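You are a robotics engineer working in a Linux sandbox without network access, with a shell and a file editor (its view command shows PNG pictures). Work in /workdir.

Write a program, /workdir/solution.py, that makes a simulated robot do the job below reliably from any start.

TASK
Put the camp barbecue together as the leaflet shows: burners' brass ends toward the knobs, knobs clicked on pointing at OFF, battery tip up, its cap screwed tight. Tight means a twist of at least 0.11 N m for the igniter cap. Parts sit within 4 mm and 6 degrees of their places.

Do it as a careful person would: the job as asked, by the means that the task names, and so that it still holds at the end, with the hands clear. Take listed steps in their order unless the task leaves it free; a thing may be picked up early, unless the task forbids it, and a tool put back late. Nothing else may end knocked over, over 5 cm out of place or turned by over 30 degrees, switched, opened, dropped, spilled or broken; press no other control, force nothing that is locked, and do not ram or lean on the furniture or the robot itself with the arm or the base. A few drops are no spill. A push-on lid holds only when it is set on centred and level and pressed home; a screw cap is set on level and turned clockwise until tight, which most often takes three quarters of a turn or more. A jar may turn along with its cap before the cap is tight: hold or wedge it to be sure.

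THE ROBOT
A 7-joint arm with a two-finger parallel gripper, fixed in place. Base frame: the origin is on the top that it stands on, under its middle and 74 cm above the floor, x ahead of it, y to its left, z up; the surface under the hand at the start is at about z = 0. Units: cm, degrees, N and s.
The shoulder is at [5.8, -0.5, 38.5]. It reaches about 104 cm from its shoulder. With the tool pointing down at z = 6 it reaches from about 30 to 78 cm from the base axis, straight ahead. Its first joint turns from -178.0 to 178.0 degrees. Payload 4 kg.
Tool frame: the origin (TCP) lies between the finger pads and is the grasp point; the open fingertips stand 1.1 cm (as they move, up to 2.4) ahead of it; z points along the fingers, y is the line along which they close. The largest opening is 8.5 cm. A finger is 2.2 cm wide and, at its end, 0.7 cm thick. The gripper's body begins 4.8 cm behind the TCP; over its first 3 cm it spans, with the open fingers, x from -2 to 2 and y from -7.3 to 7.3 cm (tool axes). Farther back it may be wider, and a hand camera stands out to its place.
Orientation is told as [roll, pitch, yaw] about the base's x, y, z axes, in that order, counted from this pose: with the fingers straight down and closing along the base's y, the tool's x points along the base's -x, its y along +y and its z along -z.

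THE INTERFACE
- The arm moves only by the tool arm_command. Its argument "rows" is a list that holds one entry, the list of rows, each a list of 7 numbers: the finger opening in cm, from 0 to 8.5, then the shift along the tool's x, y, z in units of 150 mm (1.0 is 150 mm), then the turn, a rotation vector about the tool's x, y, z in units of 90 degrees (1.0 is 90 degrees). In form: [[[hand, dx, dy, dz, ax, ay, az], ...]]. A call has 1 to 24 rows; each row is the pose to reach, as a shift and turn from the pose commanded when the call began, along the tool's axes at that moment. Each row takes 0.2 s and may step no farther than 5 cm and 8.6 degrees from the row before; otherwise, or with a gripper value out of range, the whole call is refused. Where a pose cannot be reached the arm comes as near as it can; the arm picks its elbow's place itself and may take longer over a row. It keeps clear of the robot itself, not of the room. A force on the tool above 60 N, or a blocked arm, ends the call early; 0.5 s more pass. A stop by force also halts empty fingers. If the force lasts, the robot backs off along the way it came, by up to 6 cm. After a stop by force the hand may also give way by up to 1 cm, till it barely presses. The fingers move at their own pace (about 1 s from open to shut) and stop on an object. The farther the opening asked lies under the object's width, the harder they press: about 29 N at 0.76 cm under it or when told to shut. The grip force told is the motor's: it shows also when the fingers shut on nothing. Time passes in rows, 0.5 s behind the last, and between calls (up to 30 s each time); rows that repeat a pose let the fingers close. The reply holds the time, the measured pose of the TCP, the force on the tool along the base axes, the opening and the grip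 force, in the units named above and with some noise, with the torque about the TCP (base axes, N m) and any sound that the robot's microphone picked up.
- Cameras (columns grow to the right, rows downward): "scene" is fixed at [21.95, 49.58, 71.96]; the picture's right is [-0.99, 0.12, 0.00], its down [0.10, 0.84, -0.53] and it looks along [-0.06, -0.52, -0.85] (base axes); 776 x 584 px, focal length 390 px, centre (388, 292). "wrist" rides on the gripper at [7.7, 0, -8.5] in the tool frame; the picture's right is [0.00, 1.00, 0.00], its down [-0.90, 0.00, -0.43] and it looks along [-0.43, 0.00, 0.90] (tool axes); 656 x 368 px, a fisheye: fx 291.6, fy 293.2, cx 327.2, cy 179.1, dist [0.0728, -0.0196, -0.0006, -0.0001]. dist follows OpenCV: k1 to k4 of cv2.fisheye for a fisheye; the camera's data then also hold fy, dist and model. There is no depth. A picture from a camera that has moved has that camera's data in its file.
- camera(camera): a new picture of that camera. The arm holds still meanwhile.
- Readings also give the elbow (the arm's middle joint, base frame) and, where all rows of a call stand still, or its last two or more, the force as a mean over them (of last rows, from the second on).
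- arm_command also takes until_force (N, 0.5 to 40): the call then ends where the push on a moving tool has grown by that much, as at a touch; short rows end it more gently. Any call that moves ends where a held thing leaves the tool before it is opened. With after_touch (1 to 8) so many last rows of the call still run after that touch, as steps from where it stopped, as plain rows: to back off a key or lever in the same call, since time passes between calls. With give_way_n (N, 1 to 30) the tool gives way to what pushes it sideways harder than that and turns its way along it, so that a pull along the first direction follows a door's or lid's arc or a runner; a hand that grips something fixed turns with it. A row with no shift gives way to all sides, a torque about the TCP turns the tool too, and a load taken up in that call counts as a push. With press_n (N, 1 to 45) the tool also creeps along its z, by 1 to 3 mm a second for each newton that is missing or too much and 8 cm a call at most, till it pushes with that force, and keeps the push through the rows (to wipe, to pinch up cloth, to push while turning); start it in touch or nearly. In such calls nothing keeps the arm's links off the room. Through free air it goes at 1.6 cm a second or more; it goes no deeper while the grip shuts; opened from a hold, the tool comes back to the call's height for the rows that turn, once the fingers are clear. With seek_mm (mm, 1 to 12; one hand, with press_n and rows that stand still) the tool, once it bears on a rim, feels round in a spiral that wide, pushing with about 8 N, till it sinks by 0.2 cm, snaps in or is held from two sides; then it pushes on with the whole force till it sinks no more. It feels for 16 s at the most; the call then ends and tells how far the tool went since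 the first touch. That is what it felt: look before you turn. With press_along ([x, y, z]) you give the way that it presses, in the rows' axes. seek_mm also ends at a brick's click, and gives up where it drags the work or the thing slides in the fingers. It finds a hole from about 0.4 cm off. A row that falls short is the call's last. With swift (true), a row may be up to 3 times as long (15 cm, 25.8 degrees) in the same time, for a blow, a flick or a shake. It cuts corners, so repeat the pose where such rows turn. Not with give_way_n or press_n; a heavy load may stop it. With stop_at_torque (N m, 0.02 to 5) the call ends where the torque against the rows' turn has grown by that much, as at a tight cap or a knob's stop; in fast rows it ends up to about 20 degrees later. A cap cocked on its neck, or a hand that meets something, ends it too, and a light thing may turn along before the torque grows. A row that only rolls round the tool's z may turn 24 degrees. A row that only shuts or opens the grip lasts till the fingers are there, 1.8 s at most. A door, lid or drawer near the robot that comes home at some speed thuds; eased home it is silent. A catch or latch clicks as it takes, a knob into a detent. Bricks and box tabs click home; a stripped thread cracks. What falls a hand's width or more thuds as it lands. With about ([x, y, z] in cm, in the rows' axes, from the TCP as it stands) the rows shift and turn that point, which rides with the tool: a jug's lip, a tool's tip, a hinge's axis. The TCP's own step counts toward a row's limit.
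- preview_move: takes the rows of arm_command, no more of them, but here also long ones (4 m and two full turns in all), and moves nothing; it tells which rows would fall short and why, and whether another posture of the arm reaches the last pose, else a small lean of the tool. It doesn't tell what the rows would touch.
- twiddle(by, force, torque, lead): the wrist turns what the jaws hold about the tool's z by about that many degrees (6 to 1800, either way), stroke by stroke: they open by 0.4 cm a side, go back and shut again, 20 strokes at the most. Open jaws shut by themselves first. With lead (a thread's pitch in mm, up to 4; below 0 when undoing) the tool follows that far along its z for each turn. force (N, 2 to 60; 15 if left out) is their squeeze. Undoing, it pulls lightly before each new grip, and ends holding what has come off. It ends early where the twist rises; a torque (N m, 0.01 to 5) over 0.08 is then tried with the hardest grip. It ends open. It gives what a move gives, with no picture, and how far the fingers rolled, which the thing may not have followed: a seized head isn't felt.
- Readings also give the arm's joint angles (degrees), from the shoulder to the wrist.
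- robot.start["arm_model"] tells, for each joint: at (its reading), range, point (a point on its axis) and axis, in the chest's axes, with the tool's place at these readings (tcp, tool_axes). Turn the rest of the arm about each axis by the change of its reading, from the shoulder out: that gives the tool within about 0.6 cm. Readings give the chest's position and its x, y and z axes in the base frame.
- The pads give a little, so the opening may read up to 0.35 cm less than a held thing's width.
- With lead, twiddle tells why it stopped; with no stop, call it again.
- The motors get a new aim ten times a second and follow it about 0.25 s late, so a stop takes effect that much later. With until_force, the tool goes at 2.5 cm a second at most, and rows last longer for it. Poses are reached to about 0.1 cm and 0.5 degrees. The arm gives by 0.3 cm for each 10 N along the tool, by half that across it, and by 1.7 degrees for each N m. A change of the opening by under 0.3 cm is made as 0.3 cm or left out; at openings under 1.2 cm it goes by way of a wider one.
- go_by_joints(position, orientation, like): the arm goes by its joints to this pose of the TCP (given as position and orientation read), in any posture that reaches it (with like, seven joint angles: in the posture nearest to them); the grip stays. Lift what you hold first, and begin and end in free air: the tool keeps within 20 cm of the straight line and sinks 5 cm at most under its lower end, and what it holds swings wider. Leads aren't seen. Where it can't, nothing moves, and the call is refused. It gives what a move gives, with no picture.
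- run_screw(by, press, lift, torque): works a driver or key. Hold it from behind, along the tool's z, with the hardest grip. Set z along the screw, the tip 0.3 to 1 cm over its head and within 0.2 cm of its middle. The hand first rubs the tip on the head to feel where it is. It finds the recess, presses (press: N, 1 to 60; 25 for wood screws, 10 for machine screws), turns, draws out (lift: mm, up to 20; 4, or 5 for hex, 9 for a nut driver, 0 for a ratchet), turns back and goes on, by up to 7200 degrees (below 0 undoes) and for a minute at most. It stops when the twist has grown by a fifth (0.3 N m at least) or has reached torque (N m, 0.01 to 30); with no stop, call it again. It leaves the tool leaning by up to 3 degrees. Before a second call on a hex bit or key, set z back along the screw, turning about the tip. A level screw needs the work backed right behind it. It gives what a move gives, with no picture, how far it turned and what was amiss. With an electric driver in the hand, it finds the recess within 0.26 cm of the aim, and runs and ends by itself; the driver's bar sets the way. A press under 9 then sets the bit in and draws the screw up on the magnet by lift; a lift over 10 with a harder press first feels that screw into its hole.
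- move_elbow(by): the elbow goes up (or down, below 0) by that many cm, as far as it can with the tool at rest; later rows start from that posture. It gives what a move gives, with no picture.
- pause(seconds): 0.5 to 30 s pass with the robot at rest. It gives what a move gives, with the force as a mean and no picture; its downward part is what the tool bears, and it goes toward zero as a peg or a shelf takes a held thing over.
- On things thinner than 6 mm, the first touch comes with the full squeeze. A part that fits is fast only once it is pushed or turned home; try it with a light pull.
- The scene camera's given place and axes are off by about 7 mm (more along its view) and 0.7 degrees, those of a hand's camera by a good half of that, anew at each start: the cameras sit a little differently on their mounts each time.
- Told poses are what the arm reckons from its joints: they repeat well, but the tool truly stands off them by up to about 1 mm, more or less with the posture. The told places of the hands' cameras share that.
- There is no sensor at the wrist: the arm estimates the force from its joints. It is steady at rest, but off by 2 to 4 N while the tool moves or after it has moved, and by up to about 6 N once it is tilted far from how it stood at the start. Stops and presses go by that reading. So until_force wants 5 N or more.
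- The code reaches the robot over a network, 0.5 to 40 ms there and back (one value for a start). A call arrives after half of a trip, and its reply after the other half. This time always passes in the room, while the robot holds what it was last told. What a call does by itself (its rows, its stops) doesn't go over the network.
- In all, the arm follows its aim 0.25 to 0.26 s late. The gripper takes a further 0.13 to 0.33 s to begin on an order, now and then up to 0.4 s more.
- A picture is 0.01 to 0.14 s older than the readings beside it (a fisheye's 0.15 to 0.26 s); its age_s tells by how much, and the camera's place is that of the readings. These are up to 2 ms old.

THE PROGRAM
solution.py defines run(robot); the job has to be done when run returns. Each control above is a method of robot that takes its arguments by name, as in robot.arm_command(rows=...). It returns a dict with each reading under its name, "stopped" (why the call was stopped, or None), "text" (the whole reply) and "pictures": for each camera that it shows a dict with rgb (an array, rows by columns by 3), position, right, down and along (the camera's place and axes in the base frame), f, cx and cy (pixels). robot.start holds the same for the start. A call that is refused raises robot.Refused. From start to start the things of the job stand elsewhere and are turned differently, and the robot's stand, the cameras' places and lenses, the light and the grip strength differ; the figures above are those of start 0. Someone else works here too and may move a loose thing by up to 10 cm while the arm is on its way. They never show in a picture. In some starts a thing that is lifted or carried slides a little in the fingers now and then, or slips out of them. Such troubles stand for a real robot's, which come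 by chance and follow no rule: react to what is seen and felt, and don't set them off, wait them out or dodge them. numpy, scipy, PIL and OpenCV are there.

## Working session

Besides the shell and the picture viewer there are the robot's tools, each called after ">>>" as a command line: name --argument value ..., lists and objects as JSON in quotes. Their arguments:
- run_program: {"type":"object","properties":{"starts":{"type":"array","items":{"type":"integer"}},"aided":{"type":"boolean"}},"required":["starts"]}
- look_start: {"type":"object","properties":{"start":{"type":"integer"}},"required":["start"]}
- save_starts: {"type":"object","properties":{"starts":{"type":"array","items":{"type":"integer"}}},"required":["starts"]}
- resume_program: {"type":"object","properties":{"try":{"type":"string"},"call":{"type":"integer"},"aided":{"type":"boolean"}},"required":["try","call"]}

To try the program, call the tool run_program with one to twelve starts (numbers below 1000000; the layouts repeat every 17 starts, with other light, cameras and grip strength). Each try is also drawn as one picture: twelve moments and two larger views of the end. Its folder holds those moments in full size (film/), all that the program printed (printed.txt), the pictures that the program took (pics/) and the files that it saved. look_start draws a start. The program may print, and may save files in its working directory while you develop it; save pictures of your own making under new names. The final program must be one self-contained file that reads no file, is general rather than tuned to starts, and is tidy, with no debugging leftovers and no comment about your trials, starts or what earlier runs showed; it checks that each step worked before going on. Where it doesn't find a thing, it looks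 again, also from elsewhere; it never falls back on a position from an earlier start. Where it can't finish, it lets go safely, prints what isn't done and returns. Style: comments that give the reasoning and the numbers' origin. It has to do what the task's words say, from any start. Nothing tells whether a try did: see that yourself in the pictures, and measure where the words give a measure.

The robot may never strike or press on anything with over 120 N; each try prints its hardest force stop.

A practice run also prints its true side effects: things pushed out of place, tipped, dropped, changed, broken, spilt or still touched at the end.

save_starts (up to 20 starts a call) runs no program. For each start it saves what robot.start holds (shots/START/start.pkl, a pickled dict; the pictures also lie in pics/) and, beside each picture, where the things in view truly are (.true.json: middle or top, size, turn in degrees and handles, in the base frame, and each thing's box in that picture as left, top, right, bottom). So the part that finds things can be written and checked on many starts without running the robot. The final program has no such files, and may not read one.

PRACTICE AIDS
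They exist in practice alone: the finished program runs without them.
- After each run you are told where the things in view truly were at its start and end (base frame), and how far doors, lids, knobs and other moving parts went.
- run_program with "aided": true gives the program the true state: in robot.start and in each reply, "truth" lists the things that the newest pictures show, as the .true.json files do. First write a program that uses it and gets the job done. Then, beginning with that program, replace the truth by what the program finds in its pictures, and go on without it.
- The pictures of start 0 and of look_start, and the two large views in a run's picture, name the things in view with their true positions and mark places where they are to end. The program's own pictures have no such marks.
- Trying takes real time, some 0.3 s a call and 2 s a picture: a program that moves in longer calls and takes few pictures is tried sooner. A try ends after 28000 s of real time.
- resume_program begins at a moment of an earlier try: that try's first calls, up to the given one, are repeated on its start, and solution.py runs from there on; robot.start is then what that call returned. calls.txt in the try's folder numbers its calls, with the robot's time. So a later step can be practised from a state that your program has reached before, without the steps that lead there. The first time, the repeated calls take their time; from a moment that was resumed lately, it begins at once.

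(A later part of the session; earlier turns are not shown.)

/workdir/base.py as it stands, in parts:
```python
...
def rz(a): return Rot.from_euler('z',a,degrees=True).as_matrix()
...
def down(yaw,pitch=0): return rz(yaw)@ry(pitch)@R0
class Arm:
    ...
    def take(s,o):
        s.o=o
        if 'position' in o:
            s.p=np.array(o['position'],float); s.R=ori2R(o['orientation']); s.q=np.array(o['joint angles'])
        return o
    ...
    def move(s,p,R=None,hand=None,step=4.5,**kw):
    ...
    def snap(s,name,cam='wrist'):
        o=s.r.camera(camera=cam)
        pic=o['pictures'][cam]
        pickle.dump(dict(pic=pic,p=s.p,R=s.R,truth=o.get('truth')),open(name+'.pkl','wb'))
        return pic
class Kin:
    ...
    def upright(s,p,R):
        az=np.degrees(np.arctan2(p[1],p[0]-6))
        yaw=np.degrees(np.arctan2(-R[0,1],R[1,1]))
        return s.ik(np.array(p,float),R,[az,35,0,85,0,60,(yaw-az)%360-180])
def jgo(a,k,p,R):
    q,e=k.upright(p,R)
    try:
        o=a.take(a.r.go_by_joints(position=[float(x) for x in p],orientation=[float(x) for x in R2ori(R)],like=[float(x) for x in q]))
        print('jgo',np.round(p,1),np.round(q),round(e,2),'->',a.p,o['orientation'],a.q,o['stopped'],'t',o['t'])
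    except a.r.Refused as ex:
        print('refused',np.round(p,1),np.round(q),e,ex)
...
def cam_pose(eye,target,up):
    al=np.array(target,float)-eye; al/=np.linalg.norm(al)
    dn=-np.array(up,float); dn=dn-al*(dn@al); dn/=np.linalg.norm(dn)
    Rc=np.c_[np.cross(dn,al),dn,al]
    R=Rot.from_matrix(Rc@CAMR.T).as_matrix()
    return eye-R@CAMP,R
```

>>> run_program --starts '[3]' --aided true

```text
start 3: the program ran to its end; ended at 23 s after 17 calls; force stops 0; side effects: none; picture: runs/005_start3/film.png
truly, at the start (base frame, cm): camp barbecue middle [47.1, 1.8, 5.5], turned 135.0 degrees; burner tube middle [39.9, 24.1, 0.8], turned 133.0 degrees; burner tube middle [37.7, 28.8, 0.8], turned 134.0 degrees; burner tube middle [30.8, 29.6, 0.8], turned 145.0 degrees; flame guard middle [21.9, 31.7, 1.1], turned 144.0 degrees; flame guard middle [6.8, 40.5, 1.1], turned 14.0 degrees; flame guard middle [17.7, 55.1, 1.1], turned 59.0 degrees; griddle plate middle [67.9, -10.4, 1.1], turned 132.0 degrees; grill grate middle [78.6, -23.6, 0.6], turned 134.0 degrees; grill grate middle [94.8, -29.7, 0.6], turned -19.0 degrees; igniter battery middle [26.5, 10.5, 2.5], turned 179.0 degrees; gas knob middle [69.4, 5.5, 1.4], turned 152.0 degrees; gas knob middle [63.4, 14.8, 1.4], turned 18.0 degrees; gas knob middle [55.6, 17.0, 1.4], turned 130.0 degrees; igniter cap middle [48.6, 23.7, 1.5], turned 124.0 degrees; leaflet middle [53.9, -41.7, 13.3], turned 138.0 degrees
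truly, at the end (base frame, cm): camp barbecue middle [47.1, 1.8, 5.5], turned 135.0 degrees; burner tube middle [39.9, 24.1, 0.8], turned 133.0 degrees; burner tube middle [37.7, 28.8, 0.8], turned 134.0 degrees; burner tube middle [30.8, 29.6, 0.8], turned 145.0 degrees; flame guard middle [21.9, 31.7, 1.1], turned 144.0 degrees; flame guard middle [6.8, 40.5, 1.1], turned 14.0 degrees; flame guard middle [17.7, 55.1, 1.1], turned 59.0 degrees; griddle plate middle [67.9, -10.4, 1.1], turned 132.0 degrees; grill grate middle [78.6, -23.6, 0.6], turned 134.0 degrees; grill grate middle [94.8, -29.7, 0.6], turned -19.0 degrees; igniter battery middle [26.5, 10.5, 2.5], turned 179.0 degrees; gas knob middle [69.4, 5.5, 1.4], turned 152.0 degrees; gas knob middle [63.4, 14.8, 1.4], turned 18.0 degrees; gas knob middle [55.6, 17.0, 1.4], turned 130.0 degrees; igniter cap middle [48.6, 23.7, 1.5], turned 124.0 degrees; leaflet middle [53.9, -41.7, 13.3], turned 138.0 degrees
 67.66339507] 0.0003146092332592591
jgo [ 56.8 -38.5  28.8] [-21.  62.   0.  38.  35.  95.  68.] 0.0 -> [ 56.72 -38.5   28.84] [0.3, -37.8, -132.2] [-20.8  61.2   1.2  38.7  34.2  94.1  67.6] None t 13.7
move [ 56.77 -38.52  28.84] -> [ 56.84 -38.58  28.89] [-0.3, -37.9, -131.8] None [-20.8  61.9   1.2  37.2  34.2  95.1  68.4] F [0.2, 0.9, -2.0] w 0.0
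3 [ 49.33525305 -31.82489959  28.84372052] [-17.66013459  46.75927483   0.          69.70232438  34.29705014
  82.79420142  55.30647727] 0.0005343716408947396
move [ 49.34 -31.82  28.84] -> [ 49.28 -31.77  28.82] [0.0, -37.9, -131.8] None [-17.3  46.6   0.5  70.1  34.1  82.4  55.4] F [0.5, -0.5, -1.3] w 0.0
move [ 49.34 -31.82  28.84] -> [ 49.35 -31.85  28.77] [-0.3, -37.9, -131.8] None [-17.5  46.9   0.4  69.5  34.   82.9  55.7] F [-0.7, -0.7, -1.4] w 0.0
4 [ 65.60332383 -43.64690759  21.84372052] [-22.31740883  99.28614909   0.           2.          44.24119886
 117.         100.35978041] 25.50621893350031
5 [ 58.17187558 -36.95560152  21.84372052] [-19.50004894  66.66040617   0.          39.69108929  34.53136237
  90.17484884  62.44302709] 0.00032066921307493757
move [ 58.17 -36.96  21.84] -> [ 58.19 -37.04  21.95] [-0.2, -37.8, -132.4] None [-19.2  67.1   1.5  38.5  33.   90.9  63.1] F [0.4, 2.3, 0.9] w 0.0
move [ 58.17 -36.96  21.84] -> [ 58.15 -36.94  21.92] [0.6, -37.8, -131.9] None [-19.   65.8   1.5  41.4  33.5  88.6  62.4] F [0.0, 3.3, 0.5] w 0.0
6 [ 50.74042732 -30.26429546  21.84372052] [-15.82297822  52.97924493   0.          70.88795491  34.32242756
  77.56966948  49.73965281] 0.0006673867209106511
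move [ 50.74 -30.26  21.84] -> [ 50.76 -30.23  21.68] [-0.1, -38.0, -132.0] None [-15.2  53.2   1.2  70.8  33.5  77.3  50.2] F [-1.8, -0.3, -0.8] w 0.0
move [ 50.74 -30.26  21.84] -> [ 50.79 -30.27  21.95] [-0.1, -38.0, -132.0] None [-15.2  53.    1.2  70.6  33.5  77.6  50.4] F [-1.3, -1.1, -1.6] w 0.0
7 [ 68.68374997 -40.22574776  16.31987573] [-19.75763272 105.06638979   0.           2.          42.36402945
 117.          98.82420441] 29.7402413554096
8 [ 53.82085346 -26.84313563  16.31987573] [-12.4056836   59.5925717    0.          66.72227779  32.3060702
  76.26419807  46.16557413] 0.0008678621270279599
move [ 53.82 -26.84  16.32] -> [ 53.84 -26.76  16.35] [0.1, -36.6, -132.2] None [-12.1  59.5   0.5  66.8  31.9  76.1  46.2] F [1.1, 1.2, -0.4] w 0.0
move [ 53.82 -26.84  16.32] -> [ 53.84 -26.93  16.34] [0.1, -36.4, -132.2] None [-12.4  59.4   0.4  66.8  31.8  75.9  46.4] F [0.4, 0.5, -0.7] w 0.0
```

```bash
cd /workdir; ls runs/005_start3 runs/005_start3/pics; python3 -c "
import pickle,cv2,numpy as np,glob
ims=[]
for f in sorted(glob.glob('runs/005_start3/l*.pkl')):
    im=pickle.load(open(f,'rb'))['pic']['rgb'][::-1,::-1,::-1]
    ims.append(cv2.resize(im[60:,100:560],None,fx=2.1,fy=2.1,interpolation=cv2.INTER_CUBIC))
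if len(ims)%2: ims.append(ims[0]*0)
cv2.imwrite('tmp/v.png',np.vstack([np.hstack(ims[k:k+2]) for k in range(0,len(ims),2)]))
"
```

```text
runs/005_start3:
calls.txt
film
film.png
l2.pkl
l3.pkl
l5.pkl
l6.pkl
l8.pkl
pics
printed.txt
solution.py

runs/005_start3/pics:
000_scene.json
000_scene.png
000_wrist.json
000_wrist.png
007_wrist.json
007_wrist.png
010_wrist.json
010_wrist.png
013_wrist.json
013_wrist.png
017_wrist.json
017_wrist.png
020_wrist.json
020_wrist.png
```

View /workdir/tmp/v.png

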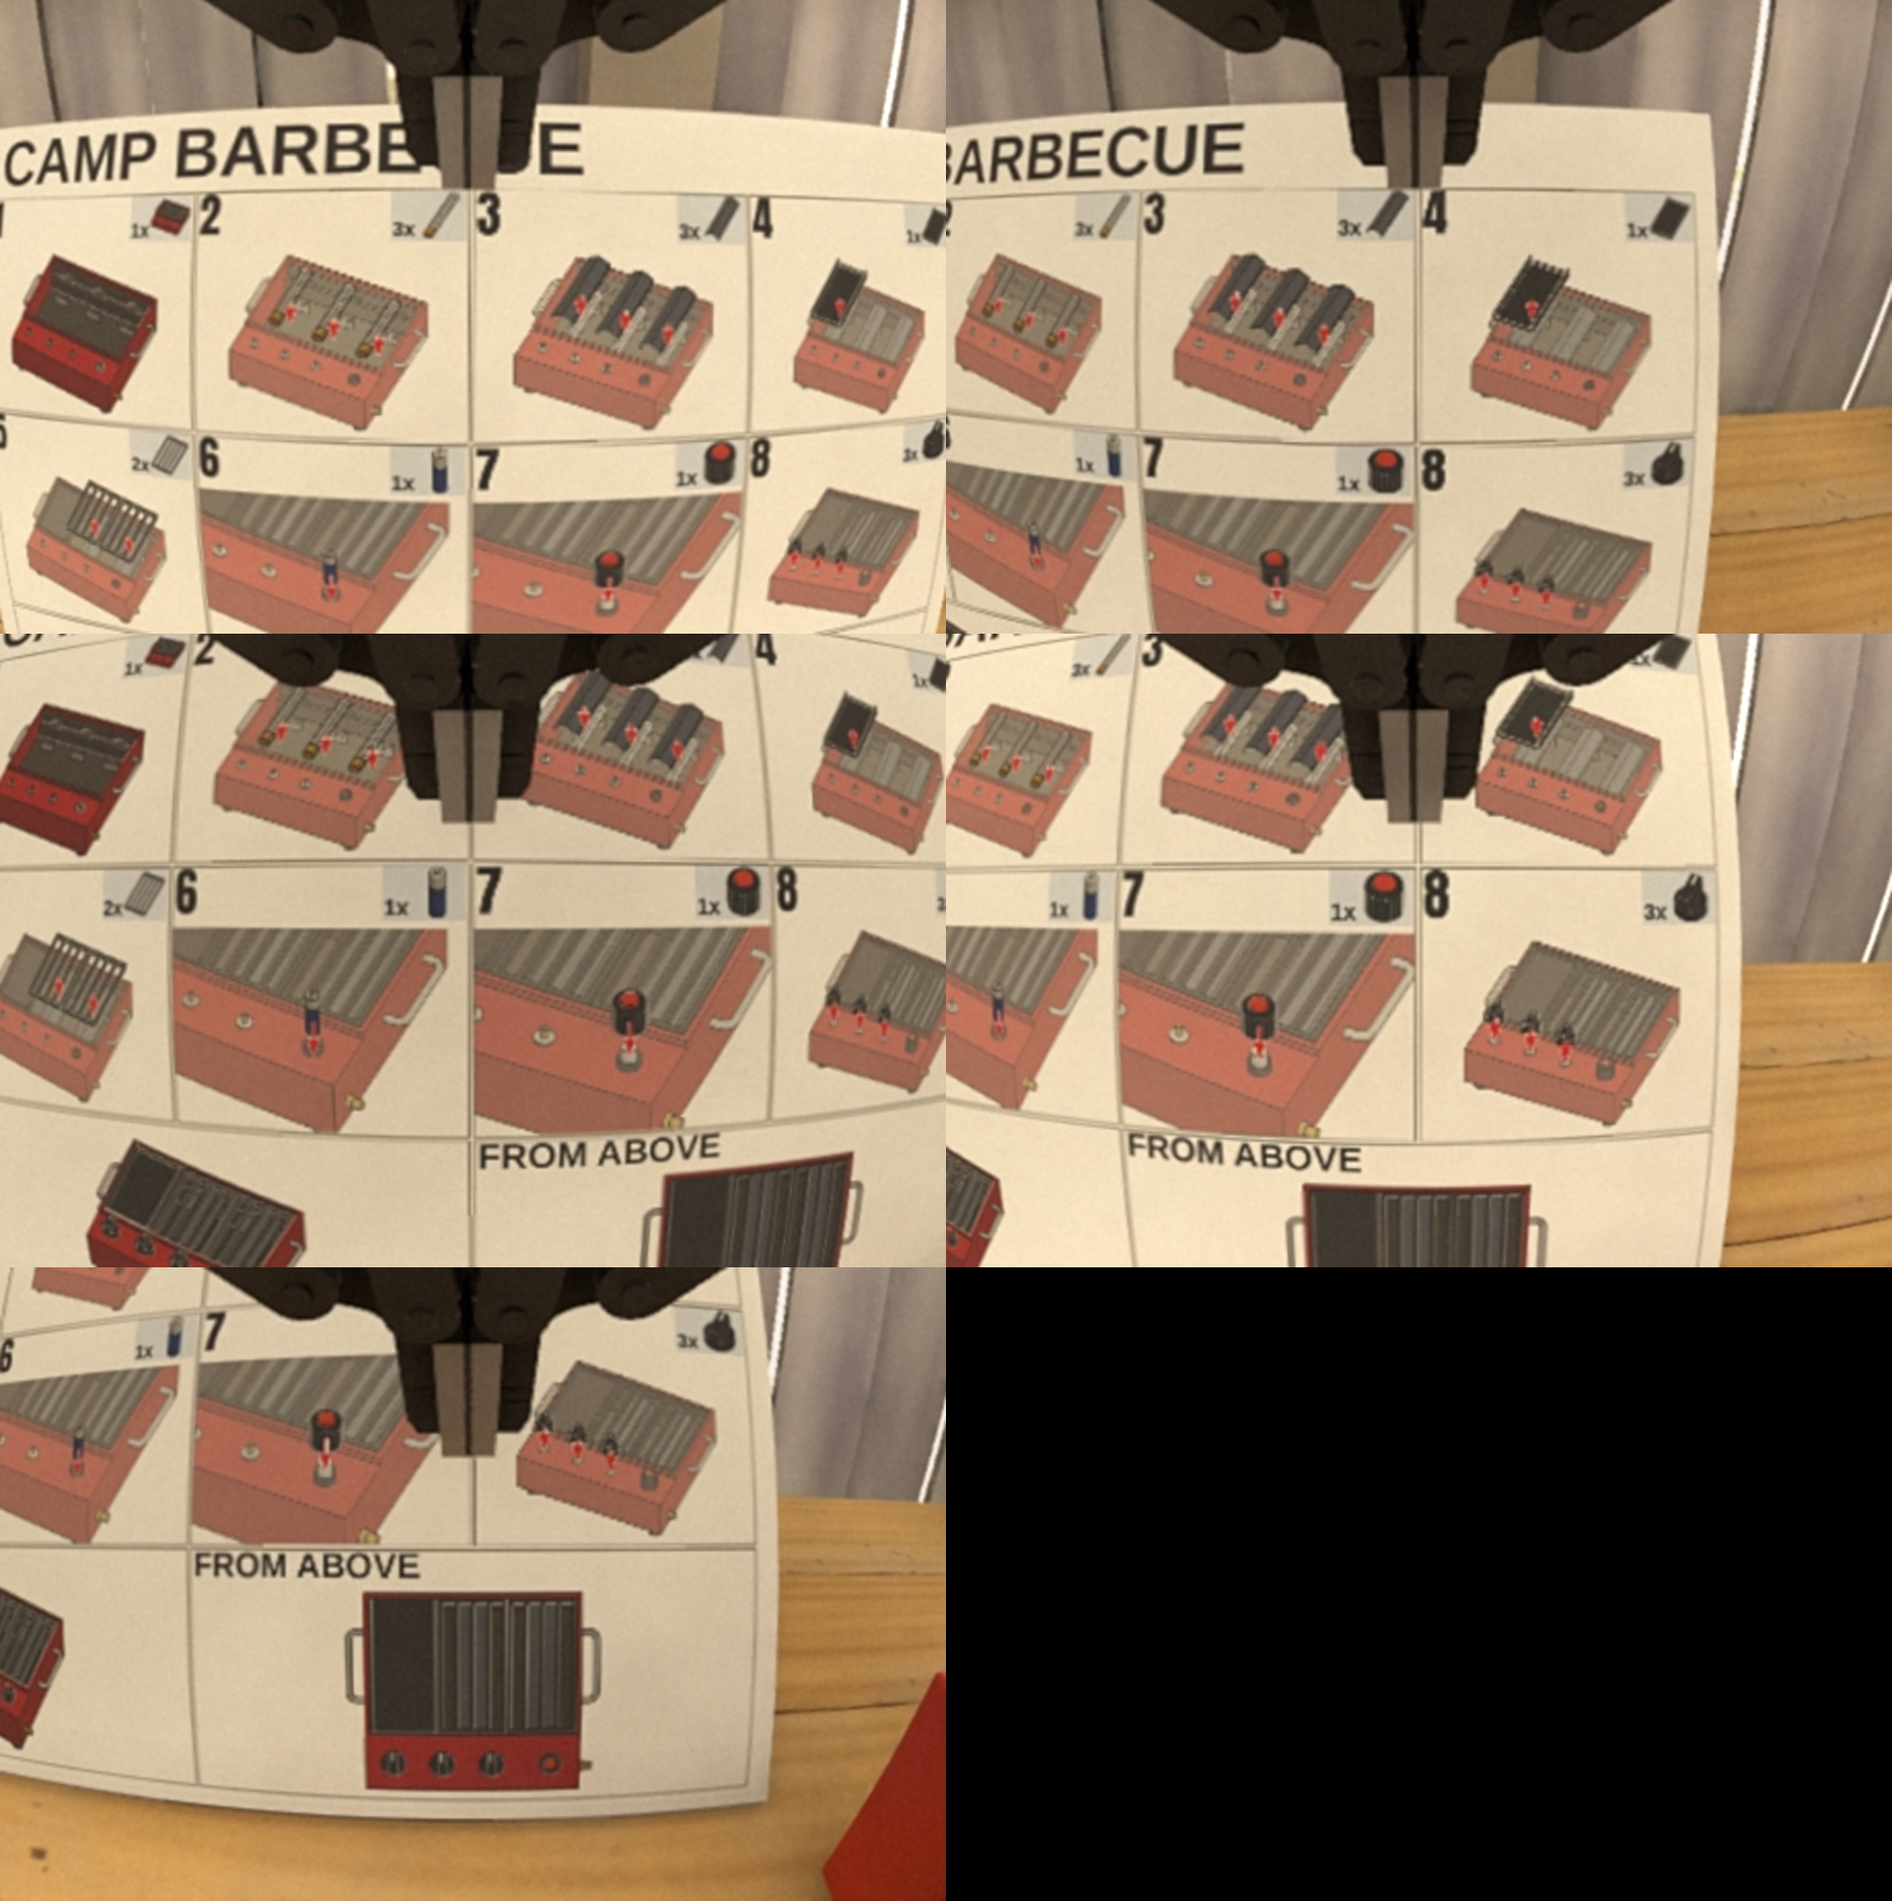

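```bash
cd /workdir; cat >> base.py <<'EOF'
def settle(a): a.take(a.r.pause(seconds=0.5))
def goto(a,k,p,R):
    q,e=k.upright(p,R)
    if e>.1 or abs(q[6])>172: print('unreachable',p,q,e); return False
    if np.abs(q-a.q).max()>100: 
        a.move([a.p[0],a.p[1],max(a.p[2],28)]); 
        pp=np.array(p,float);pp[2]=max(pp[2],28); jgo(a,k,pp,R)
    a.move(p,R); settle(a); return True
EOF
cat base.py > solution.py; cat >> solution.py <<'EOF'
def run(robot):
    a=Arm(robot);k=Kin(robot.start)
    tr=robot.start['truth']
    b=[t for t in tr if t['name']=='camp barbecue'][0]
    c=np.array(b['centre']);c[2]=0;B=rz(b['yaw'])
    jgo(a,k,[50,0,35],down(225))
    i=0
    def shot(eye,tgt,up):
        nonlocal i
        p,R=cam_pose(c+B@np.array(eye,float),c+B@np.array(tgt,float),B@np.array(up,float))
        if goto(a,k,p,R): a.snap(f'b{i:02d}')
        i+=1
    # camera up = tool +x.  up=(0,-1,0): camera on the front side
    shot([0,-6,40],[0,6,0],[0,-1,0])
    for x in (-9,0,9): shot([x,-6,27],[x,8,0],[0,-1,0])
    for x in (9,0,-9): shot([x,-14,24],[x,-6,8],[0,-1,0])
    shot([0,0,40],[6,0,0],[-1,0,0])
    for y in (-9,3): shot([-8,y,27],[4,y,0],[-1,0,0])
    shot([2,-9,23],[10,-9,8],[-1,0,0])
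    shot([0,6,40],[0,-6,0],[0,1,0])
    for x in (-9,0,9): shot([x,9,27],[x,-3,0],[0,1,0])
    for x in (9,0,-9): shot([x,-4,23],[x,-10,8],[0,1,0])
EOF
```

```text
(no output)
```

>>> run_program --starts '[4]' --aided true

```text
start 4: the program ran to its end; ended at 57 s after 57 calls; force stops 0; side effects: none; picture: runs/006_start4/film.png
truly, at the start (base frame, cm): camp barbecue middle [47.1, 1.8, 5.5], turned 135.0 degrees; burner tube middle [43.7, 26.8, 0.8], turned 136.0 degrees; burner tube middle [35.7, 27.2, 0.8], turned 131.0 degrees; burner tube middle [34.1, 33.3, 0.8], turned 142.0 degrees; flame guard middle [29.8, 37.5, 1.1], turned 134.0 degrees; flame guard middle [20.8, 44.5, 1.1], turned 138.0 degrees; flame guard middle [7.7, 51.7, 1.1], turned -26.0 degrees; griddle plate middle [72.5, -6.7, 1.1], turned 135.0 degrees; grill grate middle [76.2, -20.8, 0.6], turned -53.0 degrees; grill grate middle [90.3, -36.3, 0.6], turned -67.0 degrees; igniter battery middle [24.5, 22.0, 2.5], turned -56.0 degrees; gas knob middle [68.6, 4.8, 1.4], turned 102.0 degrees; gas knob middle [63.5, 12.9, 1.4], turned -119.0 degrees; gas knob middle [62.2, 19.7, 1.4], turned 128.0 degrees; igniter cap middle [53.5, 19.8, 1.5], turned -70.0 degrees; battery block middle [30.1, 16.6, 1.1], turned 135.0 degrees
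truly, at the end (base frame, cm): camp barbecue middle [47.1, 1.8, 5.5], turned 135.0 degrees; burner tube middle [43.7, 26.8, 0.8], turned 136.0 degrees; burner tube middle [35.7, 27.2, 0.8], turned 131.0 degrees; burner tube middle [34.1, 33.3, 0.8], turned 142.0 degrees; flame guard middle [29.8, 37.5, 1.1], turned 134.0 degrees; flame guard middle [20.8, 44.5, 1.1], turned 138.0 degrees; flame guard middle [7.7, 51.7, 1.1], turned -26.0 degrees; griddle plate middle [72.5, -6.7, 1.1], turned 135.0 degrees; grill grate middle [76.2, -20.8, 0.6], turned -53.0 degrees; grill grate middle [90.3, -36.3, 0.6], turned -67.0 degrees; igniter battery middle [24.5, 22.0, 2.5], turned -56.0 degrees; gas knob middle [68.6, 4.8, 1.4], turned 102.0 degrees; gas knob middle [63.5, 12.9, 1.4], turned -119.0 degrees; gas knob middle [62.2, 19.7, 1.4], turned 128.0 degrees; igniter cap middle [53.5, 19.8, 1.5], turned -70.0 degrees; battery block middle [30.1, 16.6, 1.1], turned 135.0 degrees
3.7] F [1.0, 0.3, -0.8] w 8.51
move [39.33  6.76 18.77] -> [39.34  6.85 18.82] [0.5, -2.1, -135.2] None [ 14.4  25.6   2.1 122.4   1.1  33.5  31.4] F [1.1, -0.4, 0.4] w 8.51
move [45.08 12.5  15.65] -> [44.97 12.56 15.64] [-0.4, -1.4, -134.9] None [ 18.5  35.3   0.9 111.2  -0.4  34.9  27.6] F [0.6, 0.7, 0.2] w 8.51
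move [51.44  6.14 15.65] -> [51.47  6.12 15.64] [0.0, -1.1, -134.9] None [  8.2  39.3   0.3 101.8   0.7  39.8  36.6] F [-0.6, 1.9, -0.4] w 8.51
move [57.8  -0.22 15.65] -> [57.79 -0.2  15.6 ] [-0.1, -1.2, -134.9] None [ 0.5 44.7  0.7 89.2  0.4 46.9 44.8] F [0.8, 1.6, -0.4] w 8.51
move [57.8  -0.23 28.  ] -> [57.81 -0.21 28.04] [0.0, -0.7, -134.9] None [ 0.  34.8  0.1 81.8  0.5 64.  45. ] F [0.5, 0.1, -1.1] w 8.51
jgo [43.6  5.3 29.6] [ 20.  13.   0. 117.  22.  45. -80.] 0.0 -> [43.62  5.29 29.58] [0.0, 16.8, 134.9] [ 22.   12.8   2.2 117.4  21.2  44.6 -79.5] None t 29.1
move [43.64  5.26 29.63] -> [43.71  5.24 29.71] [0.0, 16.8, 135.0] None [ 21.8  12.8   2.2 117.2  21.2  44.8 -79.2] F [0.0, 1.1, -0.4] w 8.51
move [53.84  7.79 18.3 ] -> [53.83  7.72 18.26] [0.1, 1.8, 134.8] None [  6.2  38.3  -5.8  97.4   7.4  43.7 -61.2] F [0.1, -0.3, -0.7] w 8.51
move [45.35 -0.69 18.3 ] -> [45.39 -0.69 18.26] [-0.1, 1.4, 135.4] None [ -5.2  30.1  -6.4 115.3   7.5  34.  -51.2] F [1.0, -0.3, -0.8] w 8.51
move [46.34 15.29 14.86] -> [46.31 15.32 14.84] [-0.1, -2.3, 134.8] None [ 13.7  38.3  -7.8 107.5   4.6  35.4 -68.9] F [-0.6, 0.1, -0.9] w 8.51
move [47.32  2.02 30.43] -> [47.45  1.93 30.42] [0.1, 8.7, 44.8] None [  22.7   25.8   23.5   95.4   -4.4   67.1 -134. ] F [1.5, 0.5, -1.2] w 8.51
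move [52.39 -5.64 18.3 ] -> [52.38 -5.65 18.35] [0.4, 1.7, 45.3] None [   5.1   38.    17.6   99.   -13.3   46.4 -116.3] F [0.7, 0.6, -0.1] w 8.51
move [46.02  0.72 18.3 ] -> [46.    0.77 18.28] [-0.1, 1.6, 44.8] None [  15.    31.8   18.6  112.6  -13.6   38.7 -123.5] F [1.0, -1.3, -1.2] w 8.51
move [39.66  7.09 18.3 ] -> [39.64  7.11 18.31] [-0.2, 1.5, 44.8] None [  27.2   27.    19.4  122.9  -14.    33.4 -133.1] F [0.7, -0.5, -0.4] w 8.51
move [48.61 16.04 14.03] -> [48.6  15.97 14.04] [0.1, 3.4, 45.1] None [  32.5   42.4   17.3  101.1  -15.2   42.  -142.5] F [1.1, 0.1, -0.5] w 8.51
move [54.98  9.68 14.03] -> [54.97  9.91 14.03] [0.1, 4.1, 45.1] None [  23.4   46.6   17.9   91.2  -14.5   48.  -135.3] F [1.0, -0.5, -0.2] w 8.51
move [61.34  3.31 14.03] -> [61.36  3.35 13.99] [0.3, 3.6, 45.1] None [  14.2   51.8   18.    78.9  -14.5   54.5 -128.6] F [0.9, -0.5, -1.1] w 8.51
```

```bash
cd /workdir; cat > vp.py <<'EOF'
import sys,cv2,numpy as np,pickle
# vp.py scale cols gamma files...
scale,cols,g=float(sys.argv[1]),int(sys.argv[2]),float(sys.argv[3])
ims=[]
for f in sys.argv[4:]:
    im=pickle.load(open(f,'rb'))['pic']['rgb'][:,:,::-1] if f.endswith('pkl') else cv2.imread(f)
    im=(255*(im/255.)**g).astype(np.uint8)
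    im=cv2.resize(im,None,fx=scale,fy=scale,interpolation=cv2.INTER_CUBIC if scale>1 else cv2.INTER_AREA)
    cv2.putText(im,f.split('/')[-1][:-4],(4,14),0,.5,(0,255,255),1); ims.append(im)
H=max(i.shape[0] for i in ims);W=max(i.shape[1] for i in ims)
ims=[cv2.copyMakeBorder(i,0,H-i.shape[0],0,W-i.shape[1],cv2.BORDER_CONSTANT) for i in ims]
while len(ims)%cols: ims.append(ims[0]*0)
cv2.imwrite('tmp/v.png',np.vstack([np.hstack(ims[k:k+cols]) for k in range(0,len(ims),cols)]))
EOF
python3 vp.py 1.45 2 0.6 runs/006_start4/b0[0-5].pkl; cp tmp/v.png tmp/v1.png;python3 vp.py 1.45 2 0.6 runs/006_start4/b{07,09,10,12,13,14,15,16}.pkl
```

```text
(no output)
```

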